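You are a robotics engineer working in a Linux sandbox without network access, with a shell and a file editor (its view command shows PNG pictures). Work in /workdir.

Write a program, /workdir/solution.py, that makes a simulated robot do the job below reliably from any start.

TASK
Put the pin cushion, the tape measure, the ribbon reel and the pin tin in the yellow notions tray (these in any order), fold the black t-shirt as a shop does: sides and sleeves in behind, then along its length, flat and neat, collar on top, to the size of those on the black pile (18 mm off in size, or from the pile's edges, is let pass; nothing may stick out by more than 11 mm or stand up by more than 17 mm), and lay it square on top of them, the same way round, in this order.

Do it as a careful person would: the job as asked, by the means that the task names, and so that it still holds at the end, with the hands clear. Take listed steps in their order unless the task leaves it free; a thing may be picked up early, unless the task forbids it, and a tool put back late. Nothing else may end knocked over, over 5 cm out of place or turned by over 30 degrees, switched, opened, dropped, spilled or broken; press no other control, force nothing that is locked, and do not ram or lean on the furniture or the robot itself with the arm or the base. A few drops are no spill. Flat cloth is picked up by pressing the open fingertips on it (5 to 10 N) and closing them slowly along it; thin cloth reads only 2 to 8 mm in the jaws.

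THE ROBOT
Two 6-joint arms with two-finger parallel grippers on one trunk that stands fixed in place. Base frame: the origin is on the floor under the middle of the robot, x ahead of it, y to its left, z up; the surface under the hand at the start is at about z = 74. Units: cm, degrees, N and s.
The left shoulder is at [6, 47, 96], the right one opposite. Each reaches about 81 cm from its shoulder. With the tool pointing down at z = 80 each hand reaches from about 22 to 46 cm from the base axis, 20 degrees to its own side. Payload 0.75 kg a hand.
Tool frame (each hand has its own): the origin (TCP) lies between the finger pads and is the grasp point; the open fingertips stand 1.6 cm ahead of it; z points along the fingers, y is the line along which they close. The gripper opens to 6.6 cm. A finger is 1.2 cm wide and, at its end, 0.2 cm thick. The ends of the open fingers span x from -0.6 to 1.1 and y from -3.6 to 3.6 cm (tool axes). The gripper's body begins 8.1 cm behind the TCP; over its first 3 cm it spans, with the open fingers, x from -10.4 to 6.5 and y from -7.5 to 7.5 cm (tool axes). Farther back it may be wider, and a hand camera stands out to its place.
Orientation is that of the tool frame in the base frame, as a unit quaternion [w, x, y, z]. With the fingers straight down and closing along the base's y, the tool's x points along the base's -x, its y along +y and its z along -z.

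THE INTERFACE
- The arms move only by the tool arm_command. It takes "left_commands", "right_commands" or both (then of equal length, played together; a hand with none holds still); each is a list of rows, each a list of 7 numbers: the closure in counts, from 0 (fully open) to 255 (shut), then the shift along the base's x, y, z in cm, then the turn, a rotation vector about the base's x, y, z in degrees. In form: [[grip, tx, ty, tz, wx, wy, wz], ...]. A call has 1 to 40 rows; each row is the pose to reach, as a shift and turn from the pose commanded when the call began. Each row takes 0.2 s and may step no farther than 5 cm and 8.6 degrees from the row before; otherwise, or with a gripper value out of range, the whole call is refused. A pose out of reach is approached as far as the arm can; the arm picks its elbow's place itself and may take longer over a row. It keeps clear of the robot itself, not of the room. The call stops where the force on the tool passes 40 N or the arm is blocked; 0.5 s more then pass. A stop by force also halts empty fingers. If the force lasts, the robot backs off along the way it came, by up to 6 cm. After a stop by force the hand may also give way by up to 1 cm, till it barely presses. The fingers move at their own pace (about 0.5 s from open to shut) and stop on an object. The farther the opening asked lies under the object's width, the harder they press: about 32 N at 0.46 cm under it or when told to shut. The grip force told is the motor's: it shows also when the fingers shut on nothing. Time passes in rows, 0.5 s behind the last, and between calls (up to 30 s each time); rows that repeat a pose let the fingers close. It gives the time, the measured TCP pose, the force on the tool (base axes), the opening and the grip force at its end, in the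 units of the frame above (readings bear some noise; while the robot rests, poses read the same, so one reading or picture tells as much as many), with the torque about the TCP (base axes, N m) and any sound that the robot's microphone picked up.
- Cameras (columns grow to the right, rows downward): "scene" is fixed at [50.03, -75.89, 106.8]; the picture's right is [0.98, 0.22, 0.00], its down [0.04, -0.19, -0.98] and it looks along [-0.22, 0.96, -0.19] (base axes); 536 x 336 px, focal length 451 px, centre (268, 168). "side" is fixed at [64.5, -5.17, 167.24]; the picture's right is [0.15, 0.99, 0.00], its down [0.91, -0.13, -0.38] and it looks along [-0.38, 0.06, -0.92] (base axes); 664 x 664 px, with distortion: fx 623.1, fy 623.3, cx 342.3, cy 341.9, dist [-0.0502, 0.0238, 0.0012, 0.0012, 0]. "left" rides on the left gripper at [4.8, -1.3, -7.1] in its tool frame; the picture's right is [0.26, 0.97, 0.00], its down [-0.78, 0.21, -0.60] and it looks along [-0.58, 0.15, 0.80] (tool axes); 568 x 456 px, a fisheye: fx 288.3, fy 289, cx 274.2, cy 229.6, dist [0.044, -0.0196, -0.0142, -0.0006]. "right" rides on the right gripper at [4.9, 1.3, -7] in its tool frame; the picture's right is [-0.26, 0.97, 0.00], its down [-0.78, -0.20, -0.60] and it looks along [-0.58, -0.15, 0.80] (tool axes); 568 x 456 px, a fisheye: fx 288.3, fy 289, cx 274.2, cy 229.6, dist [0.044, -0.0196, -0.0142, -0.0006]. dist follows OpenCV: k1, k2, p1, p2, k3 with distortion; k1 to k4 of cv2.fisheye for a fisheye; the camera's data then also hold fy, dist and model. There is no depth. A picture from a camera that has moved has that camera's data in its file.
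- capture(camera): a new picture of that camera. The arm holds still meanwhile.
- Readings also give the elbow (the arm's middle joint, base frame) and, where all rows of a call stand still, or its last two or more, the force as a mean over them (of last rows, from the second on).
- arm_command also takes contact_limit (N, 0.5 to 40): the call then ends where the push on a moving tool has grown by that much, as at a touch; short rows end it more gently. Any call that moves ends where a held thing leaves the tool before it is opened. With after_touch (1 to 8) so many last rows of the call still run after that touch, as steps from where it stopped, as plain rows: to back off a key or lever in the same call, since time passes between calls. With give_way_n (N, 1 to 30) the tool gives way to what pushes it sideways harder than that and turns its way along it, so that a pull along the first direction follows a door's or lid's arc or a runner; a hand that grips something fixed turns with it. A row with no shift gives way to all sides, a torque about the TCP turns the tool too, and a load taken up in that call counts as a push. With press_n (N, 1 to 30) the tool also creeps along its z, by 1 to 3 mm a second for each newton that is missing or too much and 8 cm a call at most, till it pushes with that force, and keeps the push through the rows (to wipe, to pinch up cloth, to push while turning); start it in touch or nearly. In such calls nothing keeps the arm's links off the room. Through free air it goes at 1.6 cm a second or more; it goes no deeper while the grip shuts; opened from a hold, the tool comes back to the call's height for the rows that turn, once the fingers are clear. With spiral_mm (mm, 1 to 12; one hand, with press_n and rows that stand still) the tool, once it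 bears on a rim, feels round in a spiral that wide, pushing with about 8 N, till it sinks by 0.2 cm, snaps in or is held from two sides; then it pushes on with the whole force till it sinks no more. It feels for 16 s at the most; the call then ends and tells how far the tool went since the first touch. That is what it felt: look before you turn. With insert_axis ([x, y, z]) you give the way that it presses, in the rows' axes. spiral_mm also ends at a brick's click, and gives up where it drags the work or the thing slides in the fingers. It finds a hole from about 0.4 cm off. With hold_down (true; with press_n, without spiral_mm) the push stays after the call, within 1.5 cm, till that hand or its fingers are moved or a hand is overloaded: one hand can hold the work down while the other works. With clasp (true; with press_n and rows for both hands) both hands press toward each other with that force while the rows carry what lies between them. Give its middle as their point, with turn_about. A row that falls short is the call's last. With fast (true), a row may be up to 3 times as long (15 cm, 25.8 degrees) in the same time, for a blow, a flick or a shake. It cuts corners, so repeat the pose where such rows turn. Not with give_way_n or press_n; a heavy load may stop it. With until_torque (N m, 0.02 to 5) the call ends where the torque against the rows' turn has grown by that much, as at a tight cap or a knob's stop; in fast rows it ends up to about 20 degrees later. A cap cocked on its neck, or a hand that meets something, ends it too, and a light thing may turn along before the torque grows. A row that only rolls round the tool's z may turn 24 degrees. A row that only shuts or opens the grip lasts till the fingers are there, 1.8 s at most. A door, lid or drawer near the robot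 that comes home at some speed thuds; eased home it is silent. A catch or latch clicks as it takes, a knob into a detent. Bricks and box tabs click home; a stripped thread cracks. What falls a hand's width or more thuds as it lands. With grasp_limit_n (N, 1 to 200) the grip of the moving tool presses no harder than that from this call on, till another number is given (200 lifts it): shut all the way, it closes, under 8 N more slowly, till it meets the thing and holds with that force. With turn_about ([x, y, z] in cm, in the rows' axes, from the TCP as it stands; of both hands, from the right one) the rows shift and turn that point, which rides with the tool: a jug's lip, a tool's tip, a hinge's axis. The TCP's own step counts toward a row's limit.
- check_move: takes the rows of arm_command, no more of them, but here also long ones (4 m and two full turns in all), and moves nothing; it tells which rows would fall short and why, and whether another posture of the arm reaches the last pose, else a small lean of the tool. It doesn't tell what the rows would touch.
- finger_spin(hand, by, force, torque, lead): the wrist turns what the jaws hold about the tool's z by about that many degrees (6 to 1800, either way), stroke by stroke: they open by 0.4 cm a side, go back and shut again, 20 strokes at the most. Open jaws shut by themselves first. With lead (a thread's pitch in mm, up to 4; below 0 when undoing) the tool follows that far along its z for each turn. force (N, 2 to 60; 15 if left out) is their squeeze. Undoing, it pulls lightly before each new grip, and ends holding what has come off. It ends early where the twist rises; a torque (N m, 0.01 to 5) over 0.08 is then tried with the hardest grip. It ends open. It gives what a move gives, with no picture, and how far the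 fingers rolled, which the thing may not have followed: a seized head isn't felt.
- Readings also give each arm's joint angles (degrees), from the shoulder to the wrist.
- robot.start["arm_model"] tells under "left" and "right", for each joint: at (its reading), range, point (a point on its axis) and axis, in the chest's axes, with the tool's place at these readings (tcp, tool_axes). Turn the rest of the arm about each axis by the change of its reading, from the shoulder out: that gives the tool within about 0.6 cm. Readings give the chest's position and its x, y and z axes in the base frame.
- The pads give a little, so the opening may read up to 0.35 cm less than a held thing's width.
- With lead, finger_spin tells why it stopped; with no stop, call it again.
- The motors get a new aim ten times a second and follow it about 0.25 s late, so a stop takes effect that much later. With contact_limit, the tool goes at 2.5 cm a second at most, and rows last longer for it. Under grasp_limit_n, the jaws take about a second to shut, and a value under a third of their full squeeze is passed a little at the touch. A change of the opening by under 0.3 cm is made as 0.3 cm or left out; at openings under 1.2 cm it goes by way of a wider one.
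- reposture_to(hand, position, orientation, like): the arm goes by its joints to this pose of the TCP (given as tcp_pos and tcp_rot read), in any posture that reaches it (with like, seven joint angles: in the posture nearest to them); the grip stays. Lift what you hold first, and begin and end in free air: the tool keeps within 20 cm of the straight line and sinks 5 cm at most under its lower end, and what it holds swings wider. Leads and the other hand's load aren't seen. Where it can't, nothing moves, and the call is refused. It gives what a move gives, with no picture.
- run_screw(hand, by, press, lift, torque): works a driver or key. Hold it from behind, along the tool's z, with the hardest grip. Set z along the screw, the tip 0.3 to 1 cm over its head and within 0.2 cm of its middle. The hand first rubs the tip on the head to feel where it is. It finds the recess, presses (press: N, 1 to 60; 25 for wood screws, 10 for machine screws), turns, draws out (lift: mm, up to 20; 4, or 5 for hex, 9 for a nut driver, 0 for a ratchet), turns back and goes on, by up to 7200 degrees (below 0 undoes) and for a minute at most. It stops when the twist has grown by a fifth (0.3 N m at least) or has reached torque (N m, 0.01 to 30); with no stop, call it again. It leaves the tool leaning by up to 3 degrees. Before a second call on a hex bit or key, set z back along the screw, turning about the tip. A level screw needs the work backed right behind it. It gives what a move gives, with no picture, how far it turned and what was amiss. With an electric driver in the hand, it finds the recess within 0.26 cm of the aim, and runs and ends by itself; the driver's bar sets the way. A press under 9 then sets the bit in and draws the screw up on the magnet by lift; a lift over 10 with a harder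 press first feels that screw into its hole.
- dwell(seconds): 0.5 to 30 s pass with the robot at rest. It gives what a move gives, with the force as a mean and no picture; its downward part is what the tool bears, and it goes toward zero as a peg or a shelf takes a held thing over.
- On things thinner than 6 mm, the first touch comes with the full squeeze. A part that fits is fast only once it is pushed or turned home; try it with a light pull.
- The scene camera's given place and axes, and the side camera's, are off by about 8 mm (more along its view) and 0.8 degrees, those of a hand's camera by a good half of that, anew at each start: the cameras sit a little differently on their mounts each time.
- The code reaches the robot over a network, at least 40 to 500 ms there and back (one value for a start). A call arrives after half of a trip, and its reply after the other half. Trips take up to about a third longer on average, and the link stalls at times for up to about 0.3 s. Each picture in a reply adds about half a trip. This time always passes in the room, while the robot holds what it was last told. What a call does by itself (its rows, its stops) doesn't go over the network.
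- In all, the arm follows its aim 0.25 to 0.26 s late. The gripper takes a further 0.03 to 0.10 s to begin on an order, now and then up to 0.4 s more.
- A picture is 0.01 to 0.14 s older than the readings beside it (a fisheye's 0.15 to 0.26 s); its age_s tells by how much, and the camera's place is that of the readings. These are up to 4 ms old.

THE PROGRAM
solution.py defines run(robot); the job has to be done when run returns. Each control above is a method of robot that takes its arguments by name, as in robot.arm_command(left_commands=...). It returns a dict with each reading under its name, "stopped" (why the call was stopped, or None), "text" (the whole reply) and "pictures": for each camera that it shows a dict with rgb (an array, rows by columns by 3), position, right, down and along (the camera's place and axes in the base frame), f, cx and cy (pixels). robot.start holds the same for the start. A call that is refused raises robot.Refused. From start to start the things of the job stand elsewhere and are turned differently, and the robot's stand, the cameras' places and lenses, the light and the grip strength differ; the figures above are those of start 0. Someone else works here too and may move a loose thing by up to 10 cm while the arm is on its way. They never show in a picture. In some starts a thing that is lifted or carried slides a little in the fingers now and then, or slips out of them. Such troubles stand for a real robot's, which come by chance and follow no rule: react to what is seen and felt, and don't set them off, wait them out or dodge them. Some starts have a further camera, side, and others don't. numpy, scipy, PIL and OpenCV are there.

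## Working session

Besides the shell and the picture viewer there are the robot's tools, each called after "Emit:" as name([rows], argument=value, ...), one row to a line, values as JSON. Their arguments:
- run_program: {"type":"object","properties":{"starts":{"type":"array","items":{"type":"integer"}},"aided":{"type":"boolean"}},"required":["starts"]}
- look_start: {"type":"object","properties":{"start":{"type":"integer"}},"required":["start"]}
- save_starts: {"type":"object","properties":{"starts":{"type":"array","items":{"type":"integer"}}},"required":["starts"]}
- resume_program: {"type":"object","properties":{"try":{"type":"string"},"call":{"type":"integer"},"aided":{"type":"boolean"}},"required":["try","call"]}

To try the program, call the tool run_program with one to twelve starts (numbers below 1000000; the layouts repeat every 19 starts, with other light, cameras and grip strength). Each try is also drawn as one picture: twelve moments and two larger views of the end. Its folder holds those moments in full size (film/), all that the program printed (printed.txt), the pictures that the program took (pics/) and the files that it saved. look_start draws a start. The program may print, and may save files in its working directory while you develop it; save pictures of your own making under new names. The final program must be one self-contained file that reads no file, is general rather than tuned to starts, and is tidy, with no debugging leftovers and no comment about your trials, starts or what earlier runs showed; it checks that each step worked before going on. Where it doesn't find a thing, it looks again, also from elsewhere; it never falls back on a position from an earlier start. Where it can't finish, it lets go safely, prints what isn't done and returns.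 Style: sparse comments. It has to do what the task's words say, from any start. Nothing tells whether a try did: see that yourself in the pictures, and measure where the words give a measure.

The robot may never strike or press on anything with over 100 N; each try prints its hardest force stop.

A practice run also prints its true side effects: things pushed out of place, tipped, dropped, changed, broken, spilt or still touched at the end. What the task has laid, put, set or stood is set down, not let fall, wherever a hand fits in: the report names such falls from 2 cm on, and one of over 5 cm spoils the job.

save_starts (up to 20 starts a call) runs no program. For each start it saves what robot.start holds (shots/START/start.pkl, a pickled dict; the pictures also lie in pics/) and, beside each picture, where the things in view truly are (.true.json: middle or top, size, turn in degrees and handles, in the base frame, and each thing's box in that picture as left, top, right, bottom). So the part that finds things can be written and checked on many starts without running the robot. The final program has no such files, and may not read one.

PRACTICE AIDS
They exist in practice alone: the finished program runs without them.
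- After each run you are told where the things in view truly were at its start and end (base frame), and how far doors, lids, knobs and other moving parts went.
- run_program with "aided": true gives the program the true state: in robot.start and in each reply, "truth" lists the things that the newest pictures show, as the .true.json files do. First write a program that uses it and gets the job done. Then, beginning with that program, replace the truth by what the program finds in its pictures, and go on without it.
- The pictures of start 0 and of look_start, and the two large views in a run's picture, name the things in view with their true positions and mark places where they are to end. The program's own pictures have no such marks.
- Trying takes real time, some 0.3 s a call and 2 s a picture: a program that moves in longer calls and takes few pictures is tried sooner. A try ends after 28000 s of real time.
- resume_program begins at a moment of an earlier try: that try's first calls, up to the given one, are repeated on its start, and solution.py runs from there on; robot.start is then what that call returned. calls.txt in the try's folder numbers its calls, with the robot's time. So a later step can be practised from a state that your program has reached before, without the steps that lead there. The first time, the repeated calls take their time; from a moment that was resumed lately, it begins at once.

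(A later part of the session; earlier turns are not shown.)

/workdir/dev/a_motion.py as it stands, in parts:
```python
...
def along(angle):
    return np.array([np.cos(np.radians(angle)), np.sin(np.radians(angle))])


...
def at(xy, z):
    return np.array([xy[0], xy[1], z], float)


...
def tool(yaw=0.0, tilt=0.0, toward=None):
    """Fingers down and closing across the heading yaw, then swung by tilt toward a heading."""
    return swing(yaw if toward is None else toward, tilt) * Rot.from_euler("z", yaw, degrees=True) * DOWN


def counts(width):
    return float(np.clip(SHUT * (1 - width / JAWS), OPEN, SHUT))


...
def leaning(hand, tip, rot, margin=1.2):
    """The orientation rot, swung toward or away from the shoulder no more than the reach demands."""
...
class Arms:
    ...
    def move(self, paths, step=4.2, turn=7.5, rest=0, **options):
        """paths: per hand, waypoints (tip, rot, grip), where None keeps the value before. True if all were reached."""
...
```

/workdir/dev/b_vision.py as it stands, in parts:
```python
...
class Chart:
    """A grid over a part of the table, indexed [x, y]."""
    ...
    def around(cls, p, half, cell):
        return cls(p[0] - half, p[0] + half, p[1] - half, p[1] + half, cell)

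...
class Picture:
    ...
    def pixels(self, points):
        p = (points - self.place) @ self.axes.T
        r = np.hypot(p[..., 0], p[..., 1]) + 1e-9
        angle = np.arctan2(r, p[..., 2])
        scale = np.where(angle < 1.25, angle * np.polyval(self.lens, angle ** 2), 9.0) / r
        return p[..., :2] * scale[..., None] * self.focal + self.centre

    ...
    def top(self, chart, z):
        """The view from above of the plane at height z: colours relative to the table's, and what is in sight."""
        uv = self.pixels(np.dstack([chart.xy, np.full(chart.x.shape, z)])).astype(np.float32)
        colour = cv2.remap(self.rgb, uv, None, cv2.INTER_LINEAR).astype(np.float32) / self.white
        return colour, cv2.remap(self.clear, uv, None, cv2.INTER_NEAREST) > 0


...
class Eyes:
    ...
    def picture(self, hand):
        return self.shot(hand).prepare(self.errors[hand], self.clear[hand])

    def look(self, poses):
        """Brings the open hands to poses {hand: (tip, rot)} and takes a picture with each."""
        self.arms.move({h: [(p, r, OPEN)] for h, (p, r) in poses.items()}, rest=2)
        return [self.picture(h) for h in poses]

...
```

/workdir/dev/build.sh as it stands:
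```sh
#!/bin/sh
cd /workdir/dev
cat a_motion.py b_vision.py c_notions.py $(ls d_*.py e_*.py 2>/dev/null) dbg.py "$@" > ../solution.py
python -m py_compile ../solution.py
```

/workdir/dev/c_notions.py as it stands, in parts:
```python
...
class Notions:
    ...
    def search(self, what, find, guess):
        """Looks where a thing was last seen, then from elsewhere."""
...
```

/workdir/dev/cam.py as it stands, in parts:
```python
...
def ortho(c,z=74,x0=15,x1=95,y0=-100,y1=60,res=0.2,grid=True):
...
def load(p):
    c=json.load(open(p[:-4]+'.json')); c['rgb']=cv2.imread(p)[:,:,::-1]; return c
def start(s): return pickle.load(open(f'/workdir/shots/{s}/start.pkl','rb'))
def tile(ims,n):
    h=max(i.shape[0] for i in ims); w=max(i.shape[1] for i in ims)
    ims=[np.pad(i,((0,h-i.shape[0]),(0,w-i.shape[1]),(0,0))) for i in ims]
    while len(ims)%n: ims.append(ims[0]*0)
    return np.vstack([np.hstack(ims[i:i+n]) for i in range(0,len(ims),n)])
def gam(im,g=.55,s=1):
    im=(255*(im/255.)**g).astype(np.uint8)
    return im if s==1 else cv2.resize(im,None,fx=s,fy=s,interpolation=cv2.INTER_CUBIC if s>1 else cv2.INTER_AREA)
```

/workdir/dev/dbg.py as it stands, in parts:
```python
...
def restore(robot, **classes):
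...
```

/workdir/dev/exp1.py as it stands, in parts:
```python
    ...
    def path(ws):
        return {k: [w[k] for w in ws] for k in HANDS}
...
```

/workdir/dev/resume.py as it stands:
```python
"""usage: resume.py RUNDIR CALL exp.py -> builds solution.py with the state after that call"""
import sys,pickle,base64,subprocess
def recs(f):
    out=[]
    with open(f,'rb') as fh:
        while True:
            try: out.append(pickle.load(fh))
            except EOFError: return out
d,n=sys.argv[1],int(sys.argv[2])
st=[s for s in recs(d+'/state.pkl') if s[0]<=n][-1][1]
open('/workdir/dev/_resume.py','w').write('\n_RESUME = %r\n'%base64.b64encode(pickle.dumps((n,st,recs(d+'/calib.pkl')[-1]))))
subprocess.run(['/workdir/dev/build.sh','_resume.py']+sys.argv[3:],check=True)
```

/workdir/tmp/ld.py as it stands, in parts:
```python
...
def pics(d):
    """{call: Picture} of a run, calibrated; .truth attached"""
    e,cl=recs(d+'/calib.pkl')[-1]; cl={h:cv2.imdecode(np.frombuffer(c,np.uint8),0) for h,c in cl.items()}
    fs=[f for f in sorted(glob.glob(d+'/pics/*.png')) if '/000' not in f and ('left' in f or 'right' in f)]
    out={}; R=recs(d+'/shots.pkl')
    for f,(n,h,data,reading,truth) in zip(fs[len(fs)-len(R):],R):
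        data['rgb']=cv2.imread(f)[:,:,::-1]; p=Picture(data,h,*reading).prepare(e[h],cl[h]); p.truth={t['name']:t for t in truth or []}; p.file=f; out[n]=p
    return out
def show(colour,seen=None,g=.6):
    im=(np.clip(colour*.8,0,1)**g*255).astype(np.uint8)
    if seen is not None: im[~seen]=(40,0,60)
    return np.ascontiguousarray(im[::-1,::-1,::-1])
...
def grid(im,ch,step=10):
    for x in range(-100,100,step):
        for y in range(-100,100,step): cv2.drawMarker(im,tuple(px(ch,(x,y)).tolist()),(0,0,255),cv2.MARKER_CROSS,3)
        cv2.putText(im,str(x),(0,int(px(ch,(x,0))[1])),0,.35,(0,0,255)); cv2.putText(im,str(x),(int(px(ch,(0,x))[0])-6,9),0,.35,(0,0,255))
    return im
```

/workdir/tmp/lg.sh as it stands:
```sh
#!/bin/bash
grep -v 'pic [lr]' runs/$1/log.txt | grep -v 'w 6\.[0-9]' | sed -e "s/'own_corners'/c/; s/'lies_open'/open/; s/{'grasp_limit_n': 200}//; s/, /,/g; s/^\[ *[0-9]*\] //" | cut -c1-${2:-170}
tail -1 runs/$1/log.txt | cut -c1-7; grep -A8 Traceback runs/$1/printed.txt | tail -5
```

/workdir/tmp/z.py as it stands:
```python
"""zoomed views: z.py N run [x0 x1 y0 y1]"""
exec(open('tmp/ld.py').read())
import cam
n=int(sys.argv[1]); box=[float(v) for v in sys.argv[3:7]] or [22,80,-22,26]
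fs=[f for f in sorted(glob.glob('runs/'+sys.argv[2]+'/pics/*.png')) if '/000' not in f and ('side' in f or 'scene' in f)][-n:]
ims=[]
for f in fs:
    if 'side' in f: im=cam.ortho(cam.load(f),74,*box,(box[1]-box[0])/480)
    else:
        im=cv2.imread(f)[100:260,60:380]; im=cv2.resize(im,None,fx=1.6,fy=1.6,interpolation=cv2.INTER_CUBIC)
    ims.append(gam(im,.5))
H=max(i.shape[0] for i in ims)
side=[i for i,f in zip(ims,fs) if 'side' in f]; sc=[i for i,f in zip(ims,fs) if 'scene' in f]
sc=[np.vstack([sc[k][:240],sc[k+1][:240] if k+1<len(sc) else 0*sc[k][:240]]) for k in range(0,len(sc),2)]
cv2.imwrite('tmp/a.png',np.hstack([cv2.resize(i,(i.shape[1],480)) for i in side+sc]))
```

```bash
cd /workdir; tmp/lg.sh 022_start12 200; grep -E "#16[5-9]|#17" runs/022_start12/log.txt | grep -v pic | cut -c1-140; python tmp/z.py 3 022_start12 22 72 -14 36
```

```text
bundle [[61.7,3.65],0.0,25.8,21.0]
bundle [[45.62,12.18],17.65,26.42,21.77]
#172 pic side {c: [[54.0,10.2,75.5],[50.8,18.8,75.3],[52.0,14.5,75.2],[46.9,13.6,76.3]],'neck': [57.5,15.8,74.2],open: 0.29,'top_z': 78.1}
bundle [[46.06,11.41],7.43,27.4,21.67]
#181 pic side {c: [[37.8,14.2,75.5],[39.7,5.5,75.3],[39.1,9.7,75.1],[44.4,9.7,76.3]],'neck': [33.5,9.3,74.2],open: 0.29,'top_z': 78.4}
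#182 pic scene {c: [[37.8,14.2,75.5],[39.7,5.5,75.3],[39.1,9.7,75.1],[44.4,9.7,76.3]],'neck': [33.5,9.3,74.2],open: 0.29,'top_z': 78.4}
[ 139] 
[   8] #165 t=290.9 r 6 to [30.0, -36.0, 104.0] tilt 0 err [-0.2, -0.2, 0.2] F [3, 1, 2] w 6.57   
[  14] #166 t=294.2 l 13 to [58.7, 3.6, 75.2] tilt 29 err [0.1, 0.1, 0.2] F [-4, 4, 3] w 6.57   
[  34] #167 t=297.1 l 11 to [41.0, 12.0, 74.8] tilt 0 err [0.3, -0.1, 0.1] F [3, -3, -1] w 6.57   
[  41] #168 t=298.3 l 3 to [41.0, 12.0, 84.0] tilt 0 err [0.1, -0.1, -0.3] F [1, -1, -2] w 6.57   
[  44] #169 t=301.0 l 10 to [33.0, 14.0, 112.0] tilt 0 err [0.0, -0.1, -0.3] F [-2, 3, -3] w 6.57   
[  44] #169 t=301.0 r 10 to [33.0, -14.0, 112.0] tilt 0 err [-0.2, -0.2, -0.4] F [-2, -3, -3] w 6.57   
[  50] #173 t=303.7 r 6 to [30.0, -36.0, 104.0] tilt 0 err [-0.1, 0.1, -0.2] F [2, 1, 0] w 6.57   
[  56] #174 t=308.2 l 19 to [45.6, 12.2, 74.8] tilt 0 err [0.0, -0.0, 0.2] F [1, -1, 4] w 6.57   
[  88] #175 t=311.4 l 13 to [45.6, 12.2, 74.8] tilt 0 err [0.2, 0.0, -0.1] F [2, -1, 10] w 6.55   
[ 121] #176 t=314.7 l 13 to [45.6, 12.2, 74.8] tilt 0 err [-0.0, -0.1, -0.0] F [-2, 3, 5] w 6.55   
[ 131] #177 t=316.0 l 3 to [45.6, 12.2, 84.0] tilt 0 err [-0.1, 0.0, -0.3] F [0, 0, -2] w 6.57   
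[ 133] #178 t=318.9 l 11 to [33.0, 14.0, 112.0] tilt 0 err [0.0, -0.2, -0.3] F [0, 0, -1] w 6.57   
[ 133] #178 t=318.9 r 11 to [33.0, -14.0, 112.0] tilt 0 err [-0.1, 0.0, -0.6] F [-3, -3, -3] w 6.57   
```

View /workdir/tmp/a.png

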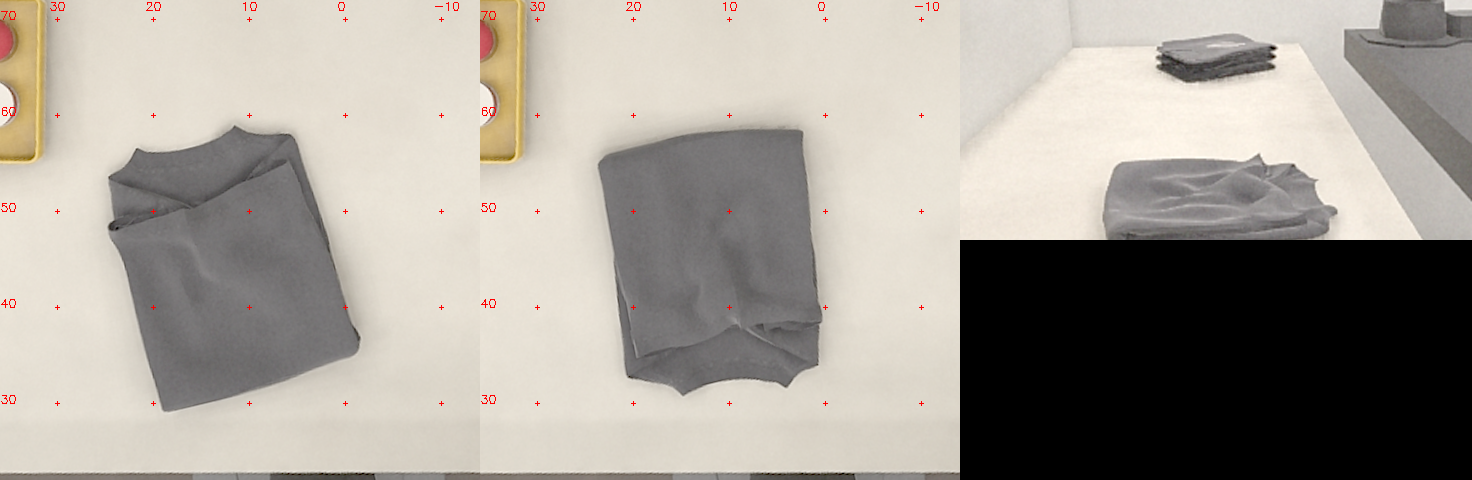

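```bash
cd /workdir
python - <<'E'
import json,glob,numpy as np
for n in range(19):
    T={}
    for f in glob.glob(f'shots/{n}/**/*.true.json',recursive=True):
        d=json.load(open(f))
        for t in (d if isinstance(d,list) else d.get('things',d)):
            T[t['name']]=t
    sl=[(k,v) for k,v in T.items() if 'folded' in k or 'pile' in k]
    if n==0: print(list(T)); print(sl)
    print(n,[(v.get('centre'),v.get('yaw')) for k,v in sl], T.get('black t-shirt',{}).get('centre'))
E
```

```text
['pin cushion', 'yellow notions tray', 'tape measure', 'ribbon reel', 'pin tin', 'black t-shirt', 'notions tray']
[]
0 [] [47.1, -18.7, 77.0]
1 [] [47.7, -14.0, 77.0]
2 [] [54.2, -8.5, 77.0]
3 [] [50.2, -26.9, 77.0]
4 [] [52.1, -31.8, 77.0]
5 [] [63.2, -24.0, 77.0]
6 [] [56.0, -20.3, 77.0]
7 [] [52.3, -29.4, 77.0]
8 [] [57.2, -29.6, 77.0]
9 [] [55.9, -15.3, 77.0]
10 [] [51.4, -23.0, 77.0]
11 [] [57.9, -27.8, 77.0]
12 [] [51.2, -27.8, 77.0]
13 [] [58.3, -16.3, 77.0]
14 [] [59.5, -19.9, 77.0]
15 [] [54.7, -13.5, 77.0]
16 [] [57.8, -22.8, 77.0]
17 [] [52.7, -23.0, 77.0]
18 [] [53.2, -22.9, 77.0]
```

```bash
cd /workdir; python - <<'E'
exec(open('tmp/ld.py').read())
P=pics('runs/021_start12')
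ims=[]
for n in (162,169):
    p=P[n]
    c=np.array([46.5,-64]) if n==162 else np.array([38.5,-38])
    ch=Chart.around(c,20,0.08)
    col,seen=p.top(ch,80.0)
    im=show(col,seen,.5)
    ims.append(grid(im,ch))
    print(p.place)
ims.append(cv2.resize(gam(cv2.imread(P[162].file),.6),(620,500)))
cv2.imwrite('tmp/a.png',np.hstack(ims))
E
```

```text
[ 40.96061424 -63.45339387 115.40638831]
[ 35.50525033 -41.97986427 115.75469959]
```

View /workdir/tmp/a.png

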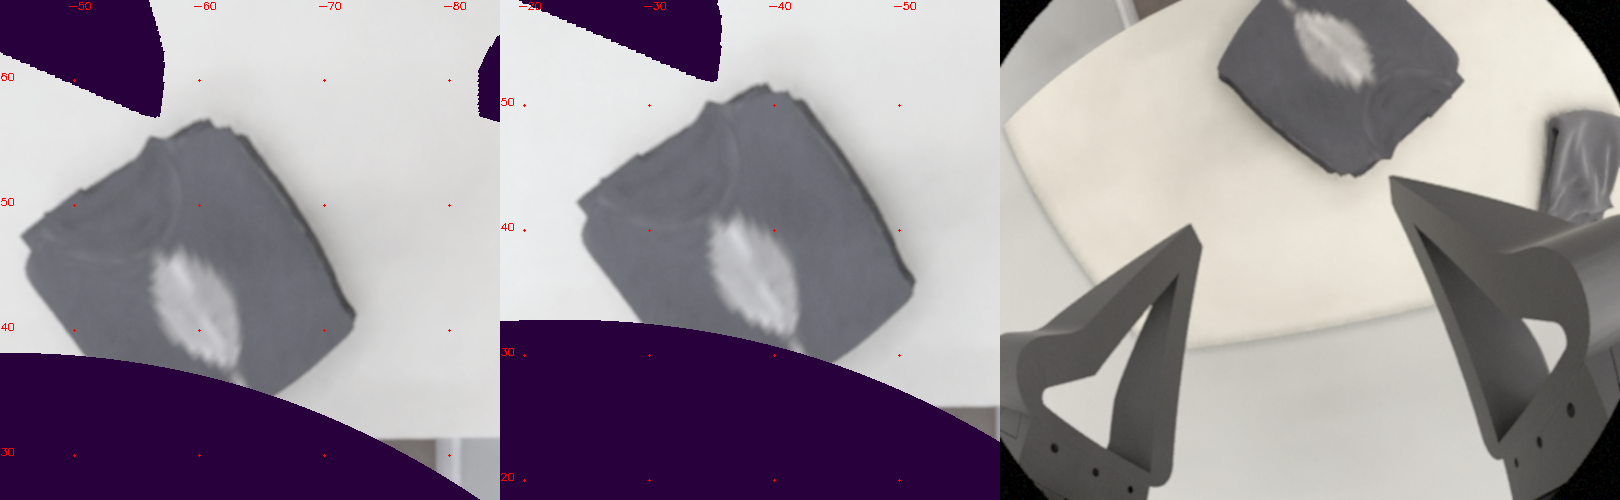

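```bash
cd /workdir; cat dev/cam.py | head -40; ls shots/3 shots/3/pics; python - <<'E'
import sys,glob,cv2,numpy as np
sys.path.insert(0,'dev'); import cam
ims=[]
for n in range(19):
    f=glob.glob(f'shots/{n}/pics/*side.png')[0]; g=glob.glob(f'shots/{n}/pics/*right.png')[0]
    a=cam.ortho(cam.load(f),78,15,85,-90,50,.4)
    cv2.putText(a,str(n),(5,170),0,.6,(0,0,255),2)
    ims.append(a)
cv2.imwrite('tmp/a.png',cam.tile(ims,4))
E
```

```text
import numpy as np, cv2, json, pickle, glob
def project(c, P):
    P=np.asarray(P,float)-np.asarray(c['position'])
    x=P@np.asarray(c['right']); y=P@np.asarray(c['down']); z=P@np.asarray(c['along'])
    fx=c['f']; fy=c.get('fy',fx); m=c.get('model')
    if m=='fisheye':
        r=np.hypot(x,y)+1e-9; t=np.arctan2(r,z); k=c['dist']; t2=t*t
        d=t*(1+t2*(k[0]+t2*(k[1]+t2*(k[2]+t2*k[3]))))
        d=np.where(t>1.25,9,d)
        u,v=d*x/r,d*y/r
    else:
        z=np.maximum(z,1e-3); u,v=x/z,y/z
        if m:
            k=c['dist']; r2=np.minimum(u*u+v*v,2); s=1+r2*(k[0]+r2*(k[1]+r2*k[4]))
            u,v=u*s+2*k[2]*u*v+k[3]*(r2+2*u*u), v*s+k[2]*(r2+2*v*v)+2*k[3]*u*v
    return np.stack([fx*u+c['cx'],fy*v+c['cy']],-1)
def ortho(c,z=74,x0=15,x1=95,y0=-100,y1=60,res=0.2,grid=True):
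    xs=np.arange(x1,x0,-res); ys=np.arange(y1,y0,-res)
    X,Y=np.meshgrid(xs,ys,indexing='ij')
    uv=project(c,np.stack([X,Y,X*0+z],-1)).astype(np.float32)
    im=cv2.remap(np.ascontiguousarray(c['rgb'][:,:,::-1]),uv[...,0]-.5,uv[...,1]-.5,cv2.INTER_CUBIC)
    if grid:
        for x in range(int(np.ceil(x0/10))*10,int(x1)+1,10):
            for y in range(int(np.ceil(y0/10))*10,int(y1)+1,10):
                cv2.drawMarker(im,(int((y1-y)/res),int((x1-x)/res)),(0,0,255),cv2.MARKER_CROSS,5)
            cv2.putText(im,str(x),(0,int((x1-x)/res)),0,.4,(0,0,255))
        for y in range(int(np.ceil(y0/10))*10,int(y1)+1,10): cv2.putText(im,str(y),(int((y1-y)/res)-8,10),0,.4,(0,0,255))
    return im
def load(p):
    c=json.load(open(p[:-4]+'.json')); c['rgb']=cv2.imread(p)[:,:,::-1]; return c
def start(s): return pickle.load(open(f'/workdir/shots/{s}/start.pkl','rb'))
def tile(ims,n):
    h=max(i.shape[0] for i in ims); w=max(i.shape[1] for i in ims)
    ims=[np.pad(i,((0,h-i.shape[0]),(0,w-i.shape[1]),(0,0))) for i in ims]
    while len(ims)%n: ims.append(ims[0]*0)
    return np.vstack([np.hstack(ims[i:i+n]) for i in range(0,len(ims),n)])
def gam(im,g=.55,s=1):
    im=(255*(im/255.)**g).astype(np.uint8)
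    return im if s==1 else cv2.resize(im,None,fx=s,fy=s,interpolation=cv2.INTER_CUBIC if s>1 else cv2.INTER_AREA)
shots/3:
pics
start.pkl

shots/3/pics:
000_left.json
000_left.png
000_left.true.json
000_right.json
000_right.png
000_right.true.json
000_scene.json
000_scene.png
000_scene.true.json
000_side.json
000_side.png
000_side.true.json
```

View /workdir/tmp/a.png

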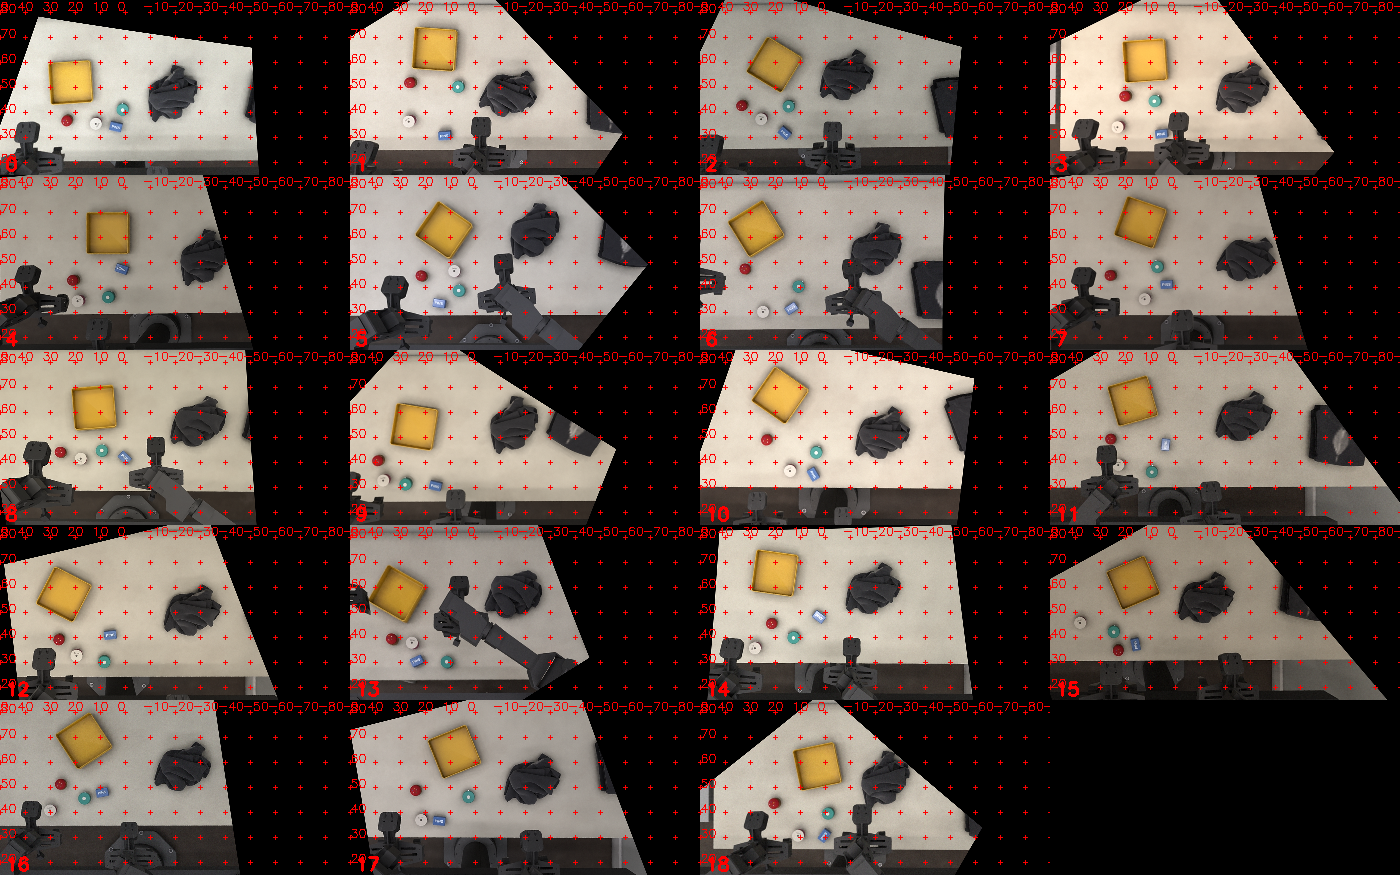

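```bash
cd /workdir; python - <<'E'
import glob,pickle,json,re
def recs(f):
    out=[]
    with open(f,'rb') as fh:
        while True:
            try: out.append(pickle.load(fh))
            except EOFError: return out
R={}
for f in sorted(glob.glob('runs/*/pics/*.true.json'))+sorted(glob.glob('shots/*/pics/*.true.json')):
    m=re.search(r'start(\d+)|shots/(\d+)',f); n=int(m.group(1) or m.group(2))
    s=open(f).read()
    if 'folded' in s and n%19 not in R:
        d=json.loads(s); d=d if isinstance(d,list) else d['things']
        R[n%19]=[(t['name'],t.get('centre'),t.get('yaw')) for t in d if 'folded' in t['name']]
for f in sorted(glob.glob('runs/*/shots.pkl')):
    n=int(re.search(r'start(\d+)',f).group(1))
    for r in recs(f):
        t=[(t['name'],t.get('centre'),t.get('yaw')) for t in (r[-1] if isinstance(r[-1],list) else []) if isinstance(t,dict) and 'folded' in t.get('name','')]
        if t and n%19 not in R: R[n%19]=t
for k in sorted(R): print(k,R[k])
E
grep -h "table" runs/00[789]*/log.txt | cut -c1-200
```

```text
1 [('folded black t-shirt', [44.3, -55.8, 79.2], -94.0), ('folded black t-shirt', [44.5, -56.7, 77.1], -93.0), ('folded black t-shirt', [45.1, -56.4, 75.0], -95.0)]
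4 [('folded black t-shirt', [54.2, -58.6, 79.2], -102.0), ('folded black t-shirt', [54.3, -60.1, 77.1], -101.0), ('folded black t-shirt', [55.0, -59.5, 75.0], -104.0)]
12 [('folded black t-shirt', [46.2, -64.0, 79.2], -58.0), ('folded black t-shirt', [46.7, -64.5, 77.1], -57.0), ('folded black t-shirt', [46.9, -63.7, 75.0], -60.0)]
15 [('folded black t-shirt', [58.3, -54.8, 79.2], -98.0), ('folded black t-shirt', [58.4, -56.1, 77.1], -97.0), ('folded black t-shirt', [59.0, -55.8, 75.0], -100.0)]
[  64] table 23.25 55.75
[  61] table 23.75 55.75
[  53] table 29.5 55.75
[  57] table 29.25 54.75
[  65] table 23.0 55.75 pile [[57.44, -46.14], [55.98, -69.6], [30.75, -68.02], [32.21, -44.56]] heap [46.92, -14.01]
[  60] table 23.75 55.75 pile [[64.61, -70.41], [42.82, -82.67], [30.15, -60.14], [51.94, -47.88]] heap [51.44, -27.44]
[  58] table 29.25 54.75 pile [[72.21, -50.58], [66.63, -72.9], [40.93, -66.47], [46.5, -44.16]] heap [52.85, -31.23]
```

View /workdir/runs/021_start12/film.png

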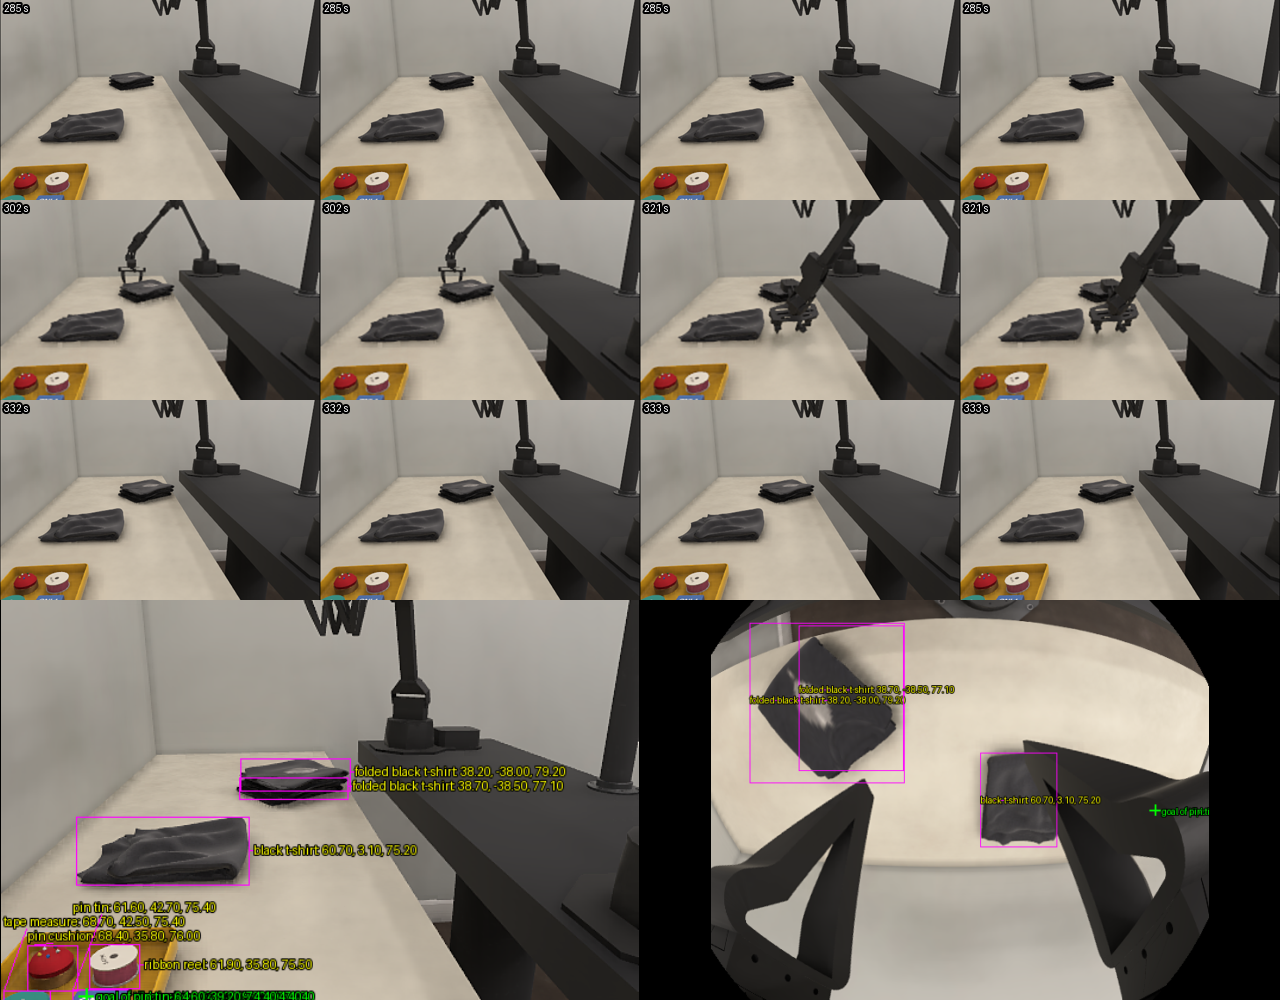

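```bash
cd /workdir; cat > dev/exp16.py <<'E'


def run(robot):
    S = restore(robot)
    c, arms, eyes = S["cloth"], S["arms"], S["eyes"]
    def profile():
        eyes.look({"right": (np.array([46, -10, 78.]), tool(80, 45))})
    mid, yaw = np.array([46.06, 11.41]), 7.4
    profile()
    h = "left"
    fold = mid + 12.3 * along(yaw)
    for y in (-6.5, 0, 6.5):
        p = fold + y * along(yaw + 90)
        rot = leaning(h, at(p, 74), tool(yaw, 25))
        arms.move({h: [(at(p, 81), rot, counts(3.3)), (at(p, 76), None, None), (at(p, 74.0), None, None)]}, rest=2)
        arms.move({h: [(at(p, 81), None, None)]})
        eyes.picture("right")
    p = mid - 2 * along(yaw)
    arms.move({h: [(at(p, 81), tool(yaw), counts(3.3)), (at(p, 76), None, None), (at(p, 74.0), None, None)]}, rest=2)
    arms.move({h: [(at(p, 90), None, None)]})
    eyes.picture("right")
E
python dev/resume.py runs/022_start12 182 lib10.py exp16.py
```

```text
(no output)
```

Emit:
resume_program(try="022_start12", call=182, aided=true)

```text
start 12: the program ran to its end; ended at 340 s after 14 calls; force stops 0; side effects: none; picture: runs/023_start12/film.png
truly, at the start (base frame, cm): pin cushion middle [39.6, 26.7, 75.6], turned -80.0 degrees; yellow notions tray top [58.1, 24.5, 74.4], turned 63.0 degrees; tape measure middle [30.6, 8.0, 75.0], turned -65.0 degrees; ribbon reel middle [33.3, 19.4, 75.1], turned -96.0 degrees; pin tin middle [41.5, 5.8, 75.0], turned -82.0 degrees; black t-shirt middle [51.2, -27.8, 77.0], its own corners (two of the hem, then the upper outer ends) [[43.7, -25.1, 74.2], [49.9, -30.5, 74.4], [49.3, -36.2, 74.1], [46.5, -18.4, 74.1]], the middle of its top edge [60.9, -31.1, 74.9], 18% lying open; notions tray middle [58.1, 24.5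, 75.5], turned -117.0 degrees
truly, at the end (base frame, cm): pin cushion middle [68.4, 35.8, 76.0], turned -39.0 degrees; yellow notions tray top [64.6, 39.2, 74.4], turned 89.0 degrees; tape measure middle [68.7, 42.5, 75.4], turned -11.0 degrees; ribbon reel middle [61.9, 35.8, 75.5], turned -61.0 degrees; pin tin middle [61.6, 42.7, 75.4], turned -4.0 degrees; black t-shirt middle [47.8, 11.1, 75.1], its own corners (two of the hem, then the upper outer ends) [[38.6, 14.9, 75.6], [40.1, 5.6, 75.3], [39.4, 10.0, 75.1], [44.7, 10.2, 76.6]], the middle of its top edge [33.9, 9.9, 74.2], 30% lying open; notions tray middle [64.6, 39.2, 75.5], turned -91.0 degrees
```

```bash
cd /workdir; cat runs/023_start12/log.txt | sed -e "s/{'own_corners.*top_z/top_z/; s/, /,/g" | cut -c1-150; python - <<'E'
exec(open('tmp/ld.py').read())
P=pics('runs/023_start12')
ims=[]
ks=sorted(P)
for n in (ks[0],ks[2],ks[-1]):
    p=P[n]
    # vertical plane y=1 (the bundle's right side)
    X,Z=np.meshgrid(np.arange(28,66,.05),np.arange(82,70,-.05))
    uv=p.pixels(np.dstack([X,2+0*X,Z])).astype(np.float32)
    im=gam(cv2.remap(p.rgb,uv,None,cv2.INTER_CUBIC)[:,:,::-1],.5).copy()
    for z in range(74,80): cv2.line(im,(0,int((82-z)/.05)),(30,int((82-z)/.05)),(0,0,255)); cv2.line(im,(730,int((82-z)/.05)),(760,int((82-z)/.05)),(0,0,255))
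    ims.append(im); print(p.place)
cv2.imwrite('tmp/a.png',np.vstack(ims))
E
```

```text
[ 133] #183 t=323.2 r 13 to [46.0,-10.0,78.0] tilt 45 err [-0.2,-0.1,-0.3] F [-2,-1,1] w 6.57   
[ 135] #184 pic right top_z': 78.4}
[ 145] #185 t=327.5 l 17 to [59.1,6.5,74.0] tilt 31 err [1.0,-0.1,1.2] F [-4,4,9] w 3.28   
[ 151] #186 t=328.6 l 2 to [59.1,6.5,81.0] tilt 31 err [0.3,0.1,-0.4] F [2,-1,-2] w 3.28   
[ 153] #187 pic right top_z': 78.1}
[ 159] #188 t=330.9 l 7 to [58.3,13.0,74.0] tilt 24 err [0.5,0.1,0.8] F [-4,3,10] w 3.25   
[ 167] #189 t=332.2 l 3 to [58.3,13.0,81.0] tilt 24 err [0.1,0.1,-0.2] F [1,-1,-2] w 3.28   
[ 169] #190 pic right top_z': 78.0}
[ 177] #191 t=334.5 l 7 to [57.4,19.4,74.0] tilt 24 err [0.7,-0.0,1.1] F [-4,2,14] w 3.28   
[ 185] #192 t=335.8 l 3 to [57.4,19.4,81.0] tilt 24 err [0.1,0.3,-0.2] F [0,0,-2] w 3.28   
[ 186] #193 pic right top_z': 78.0}
[ 194] #194 t=338.5 l 9 to [44.1,11.2,74.0] tilt 0 err [0.1,-0.3,0.8] F [-3,2,15] w 3.28   
[ 203] #195 t=340.1 l 5 to [44.1,11.2,90.0] tilt 0 err [-0.1,-0.1,-0.2] F [0,-1,-2] w 3.28   
[ 204] #196 pic right top_z': 77.5}
[ 42.69193493 -19.36064305  80.2975275 ]
[ 42.79085152 -19.27912569  80.28857307]
[ 42.84095675 -19.28054316  80.27799372]
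```

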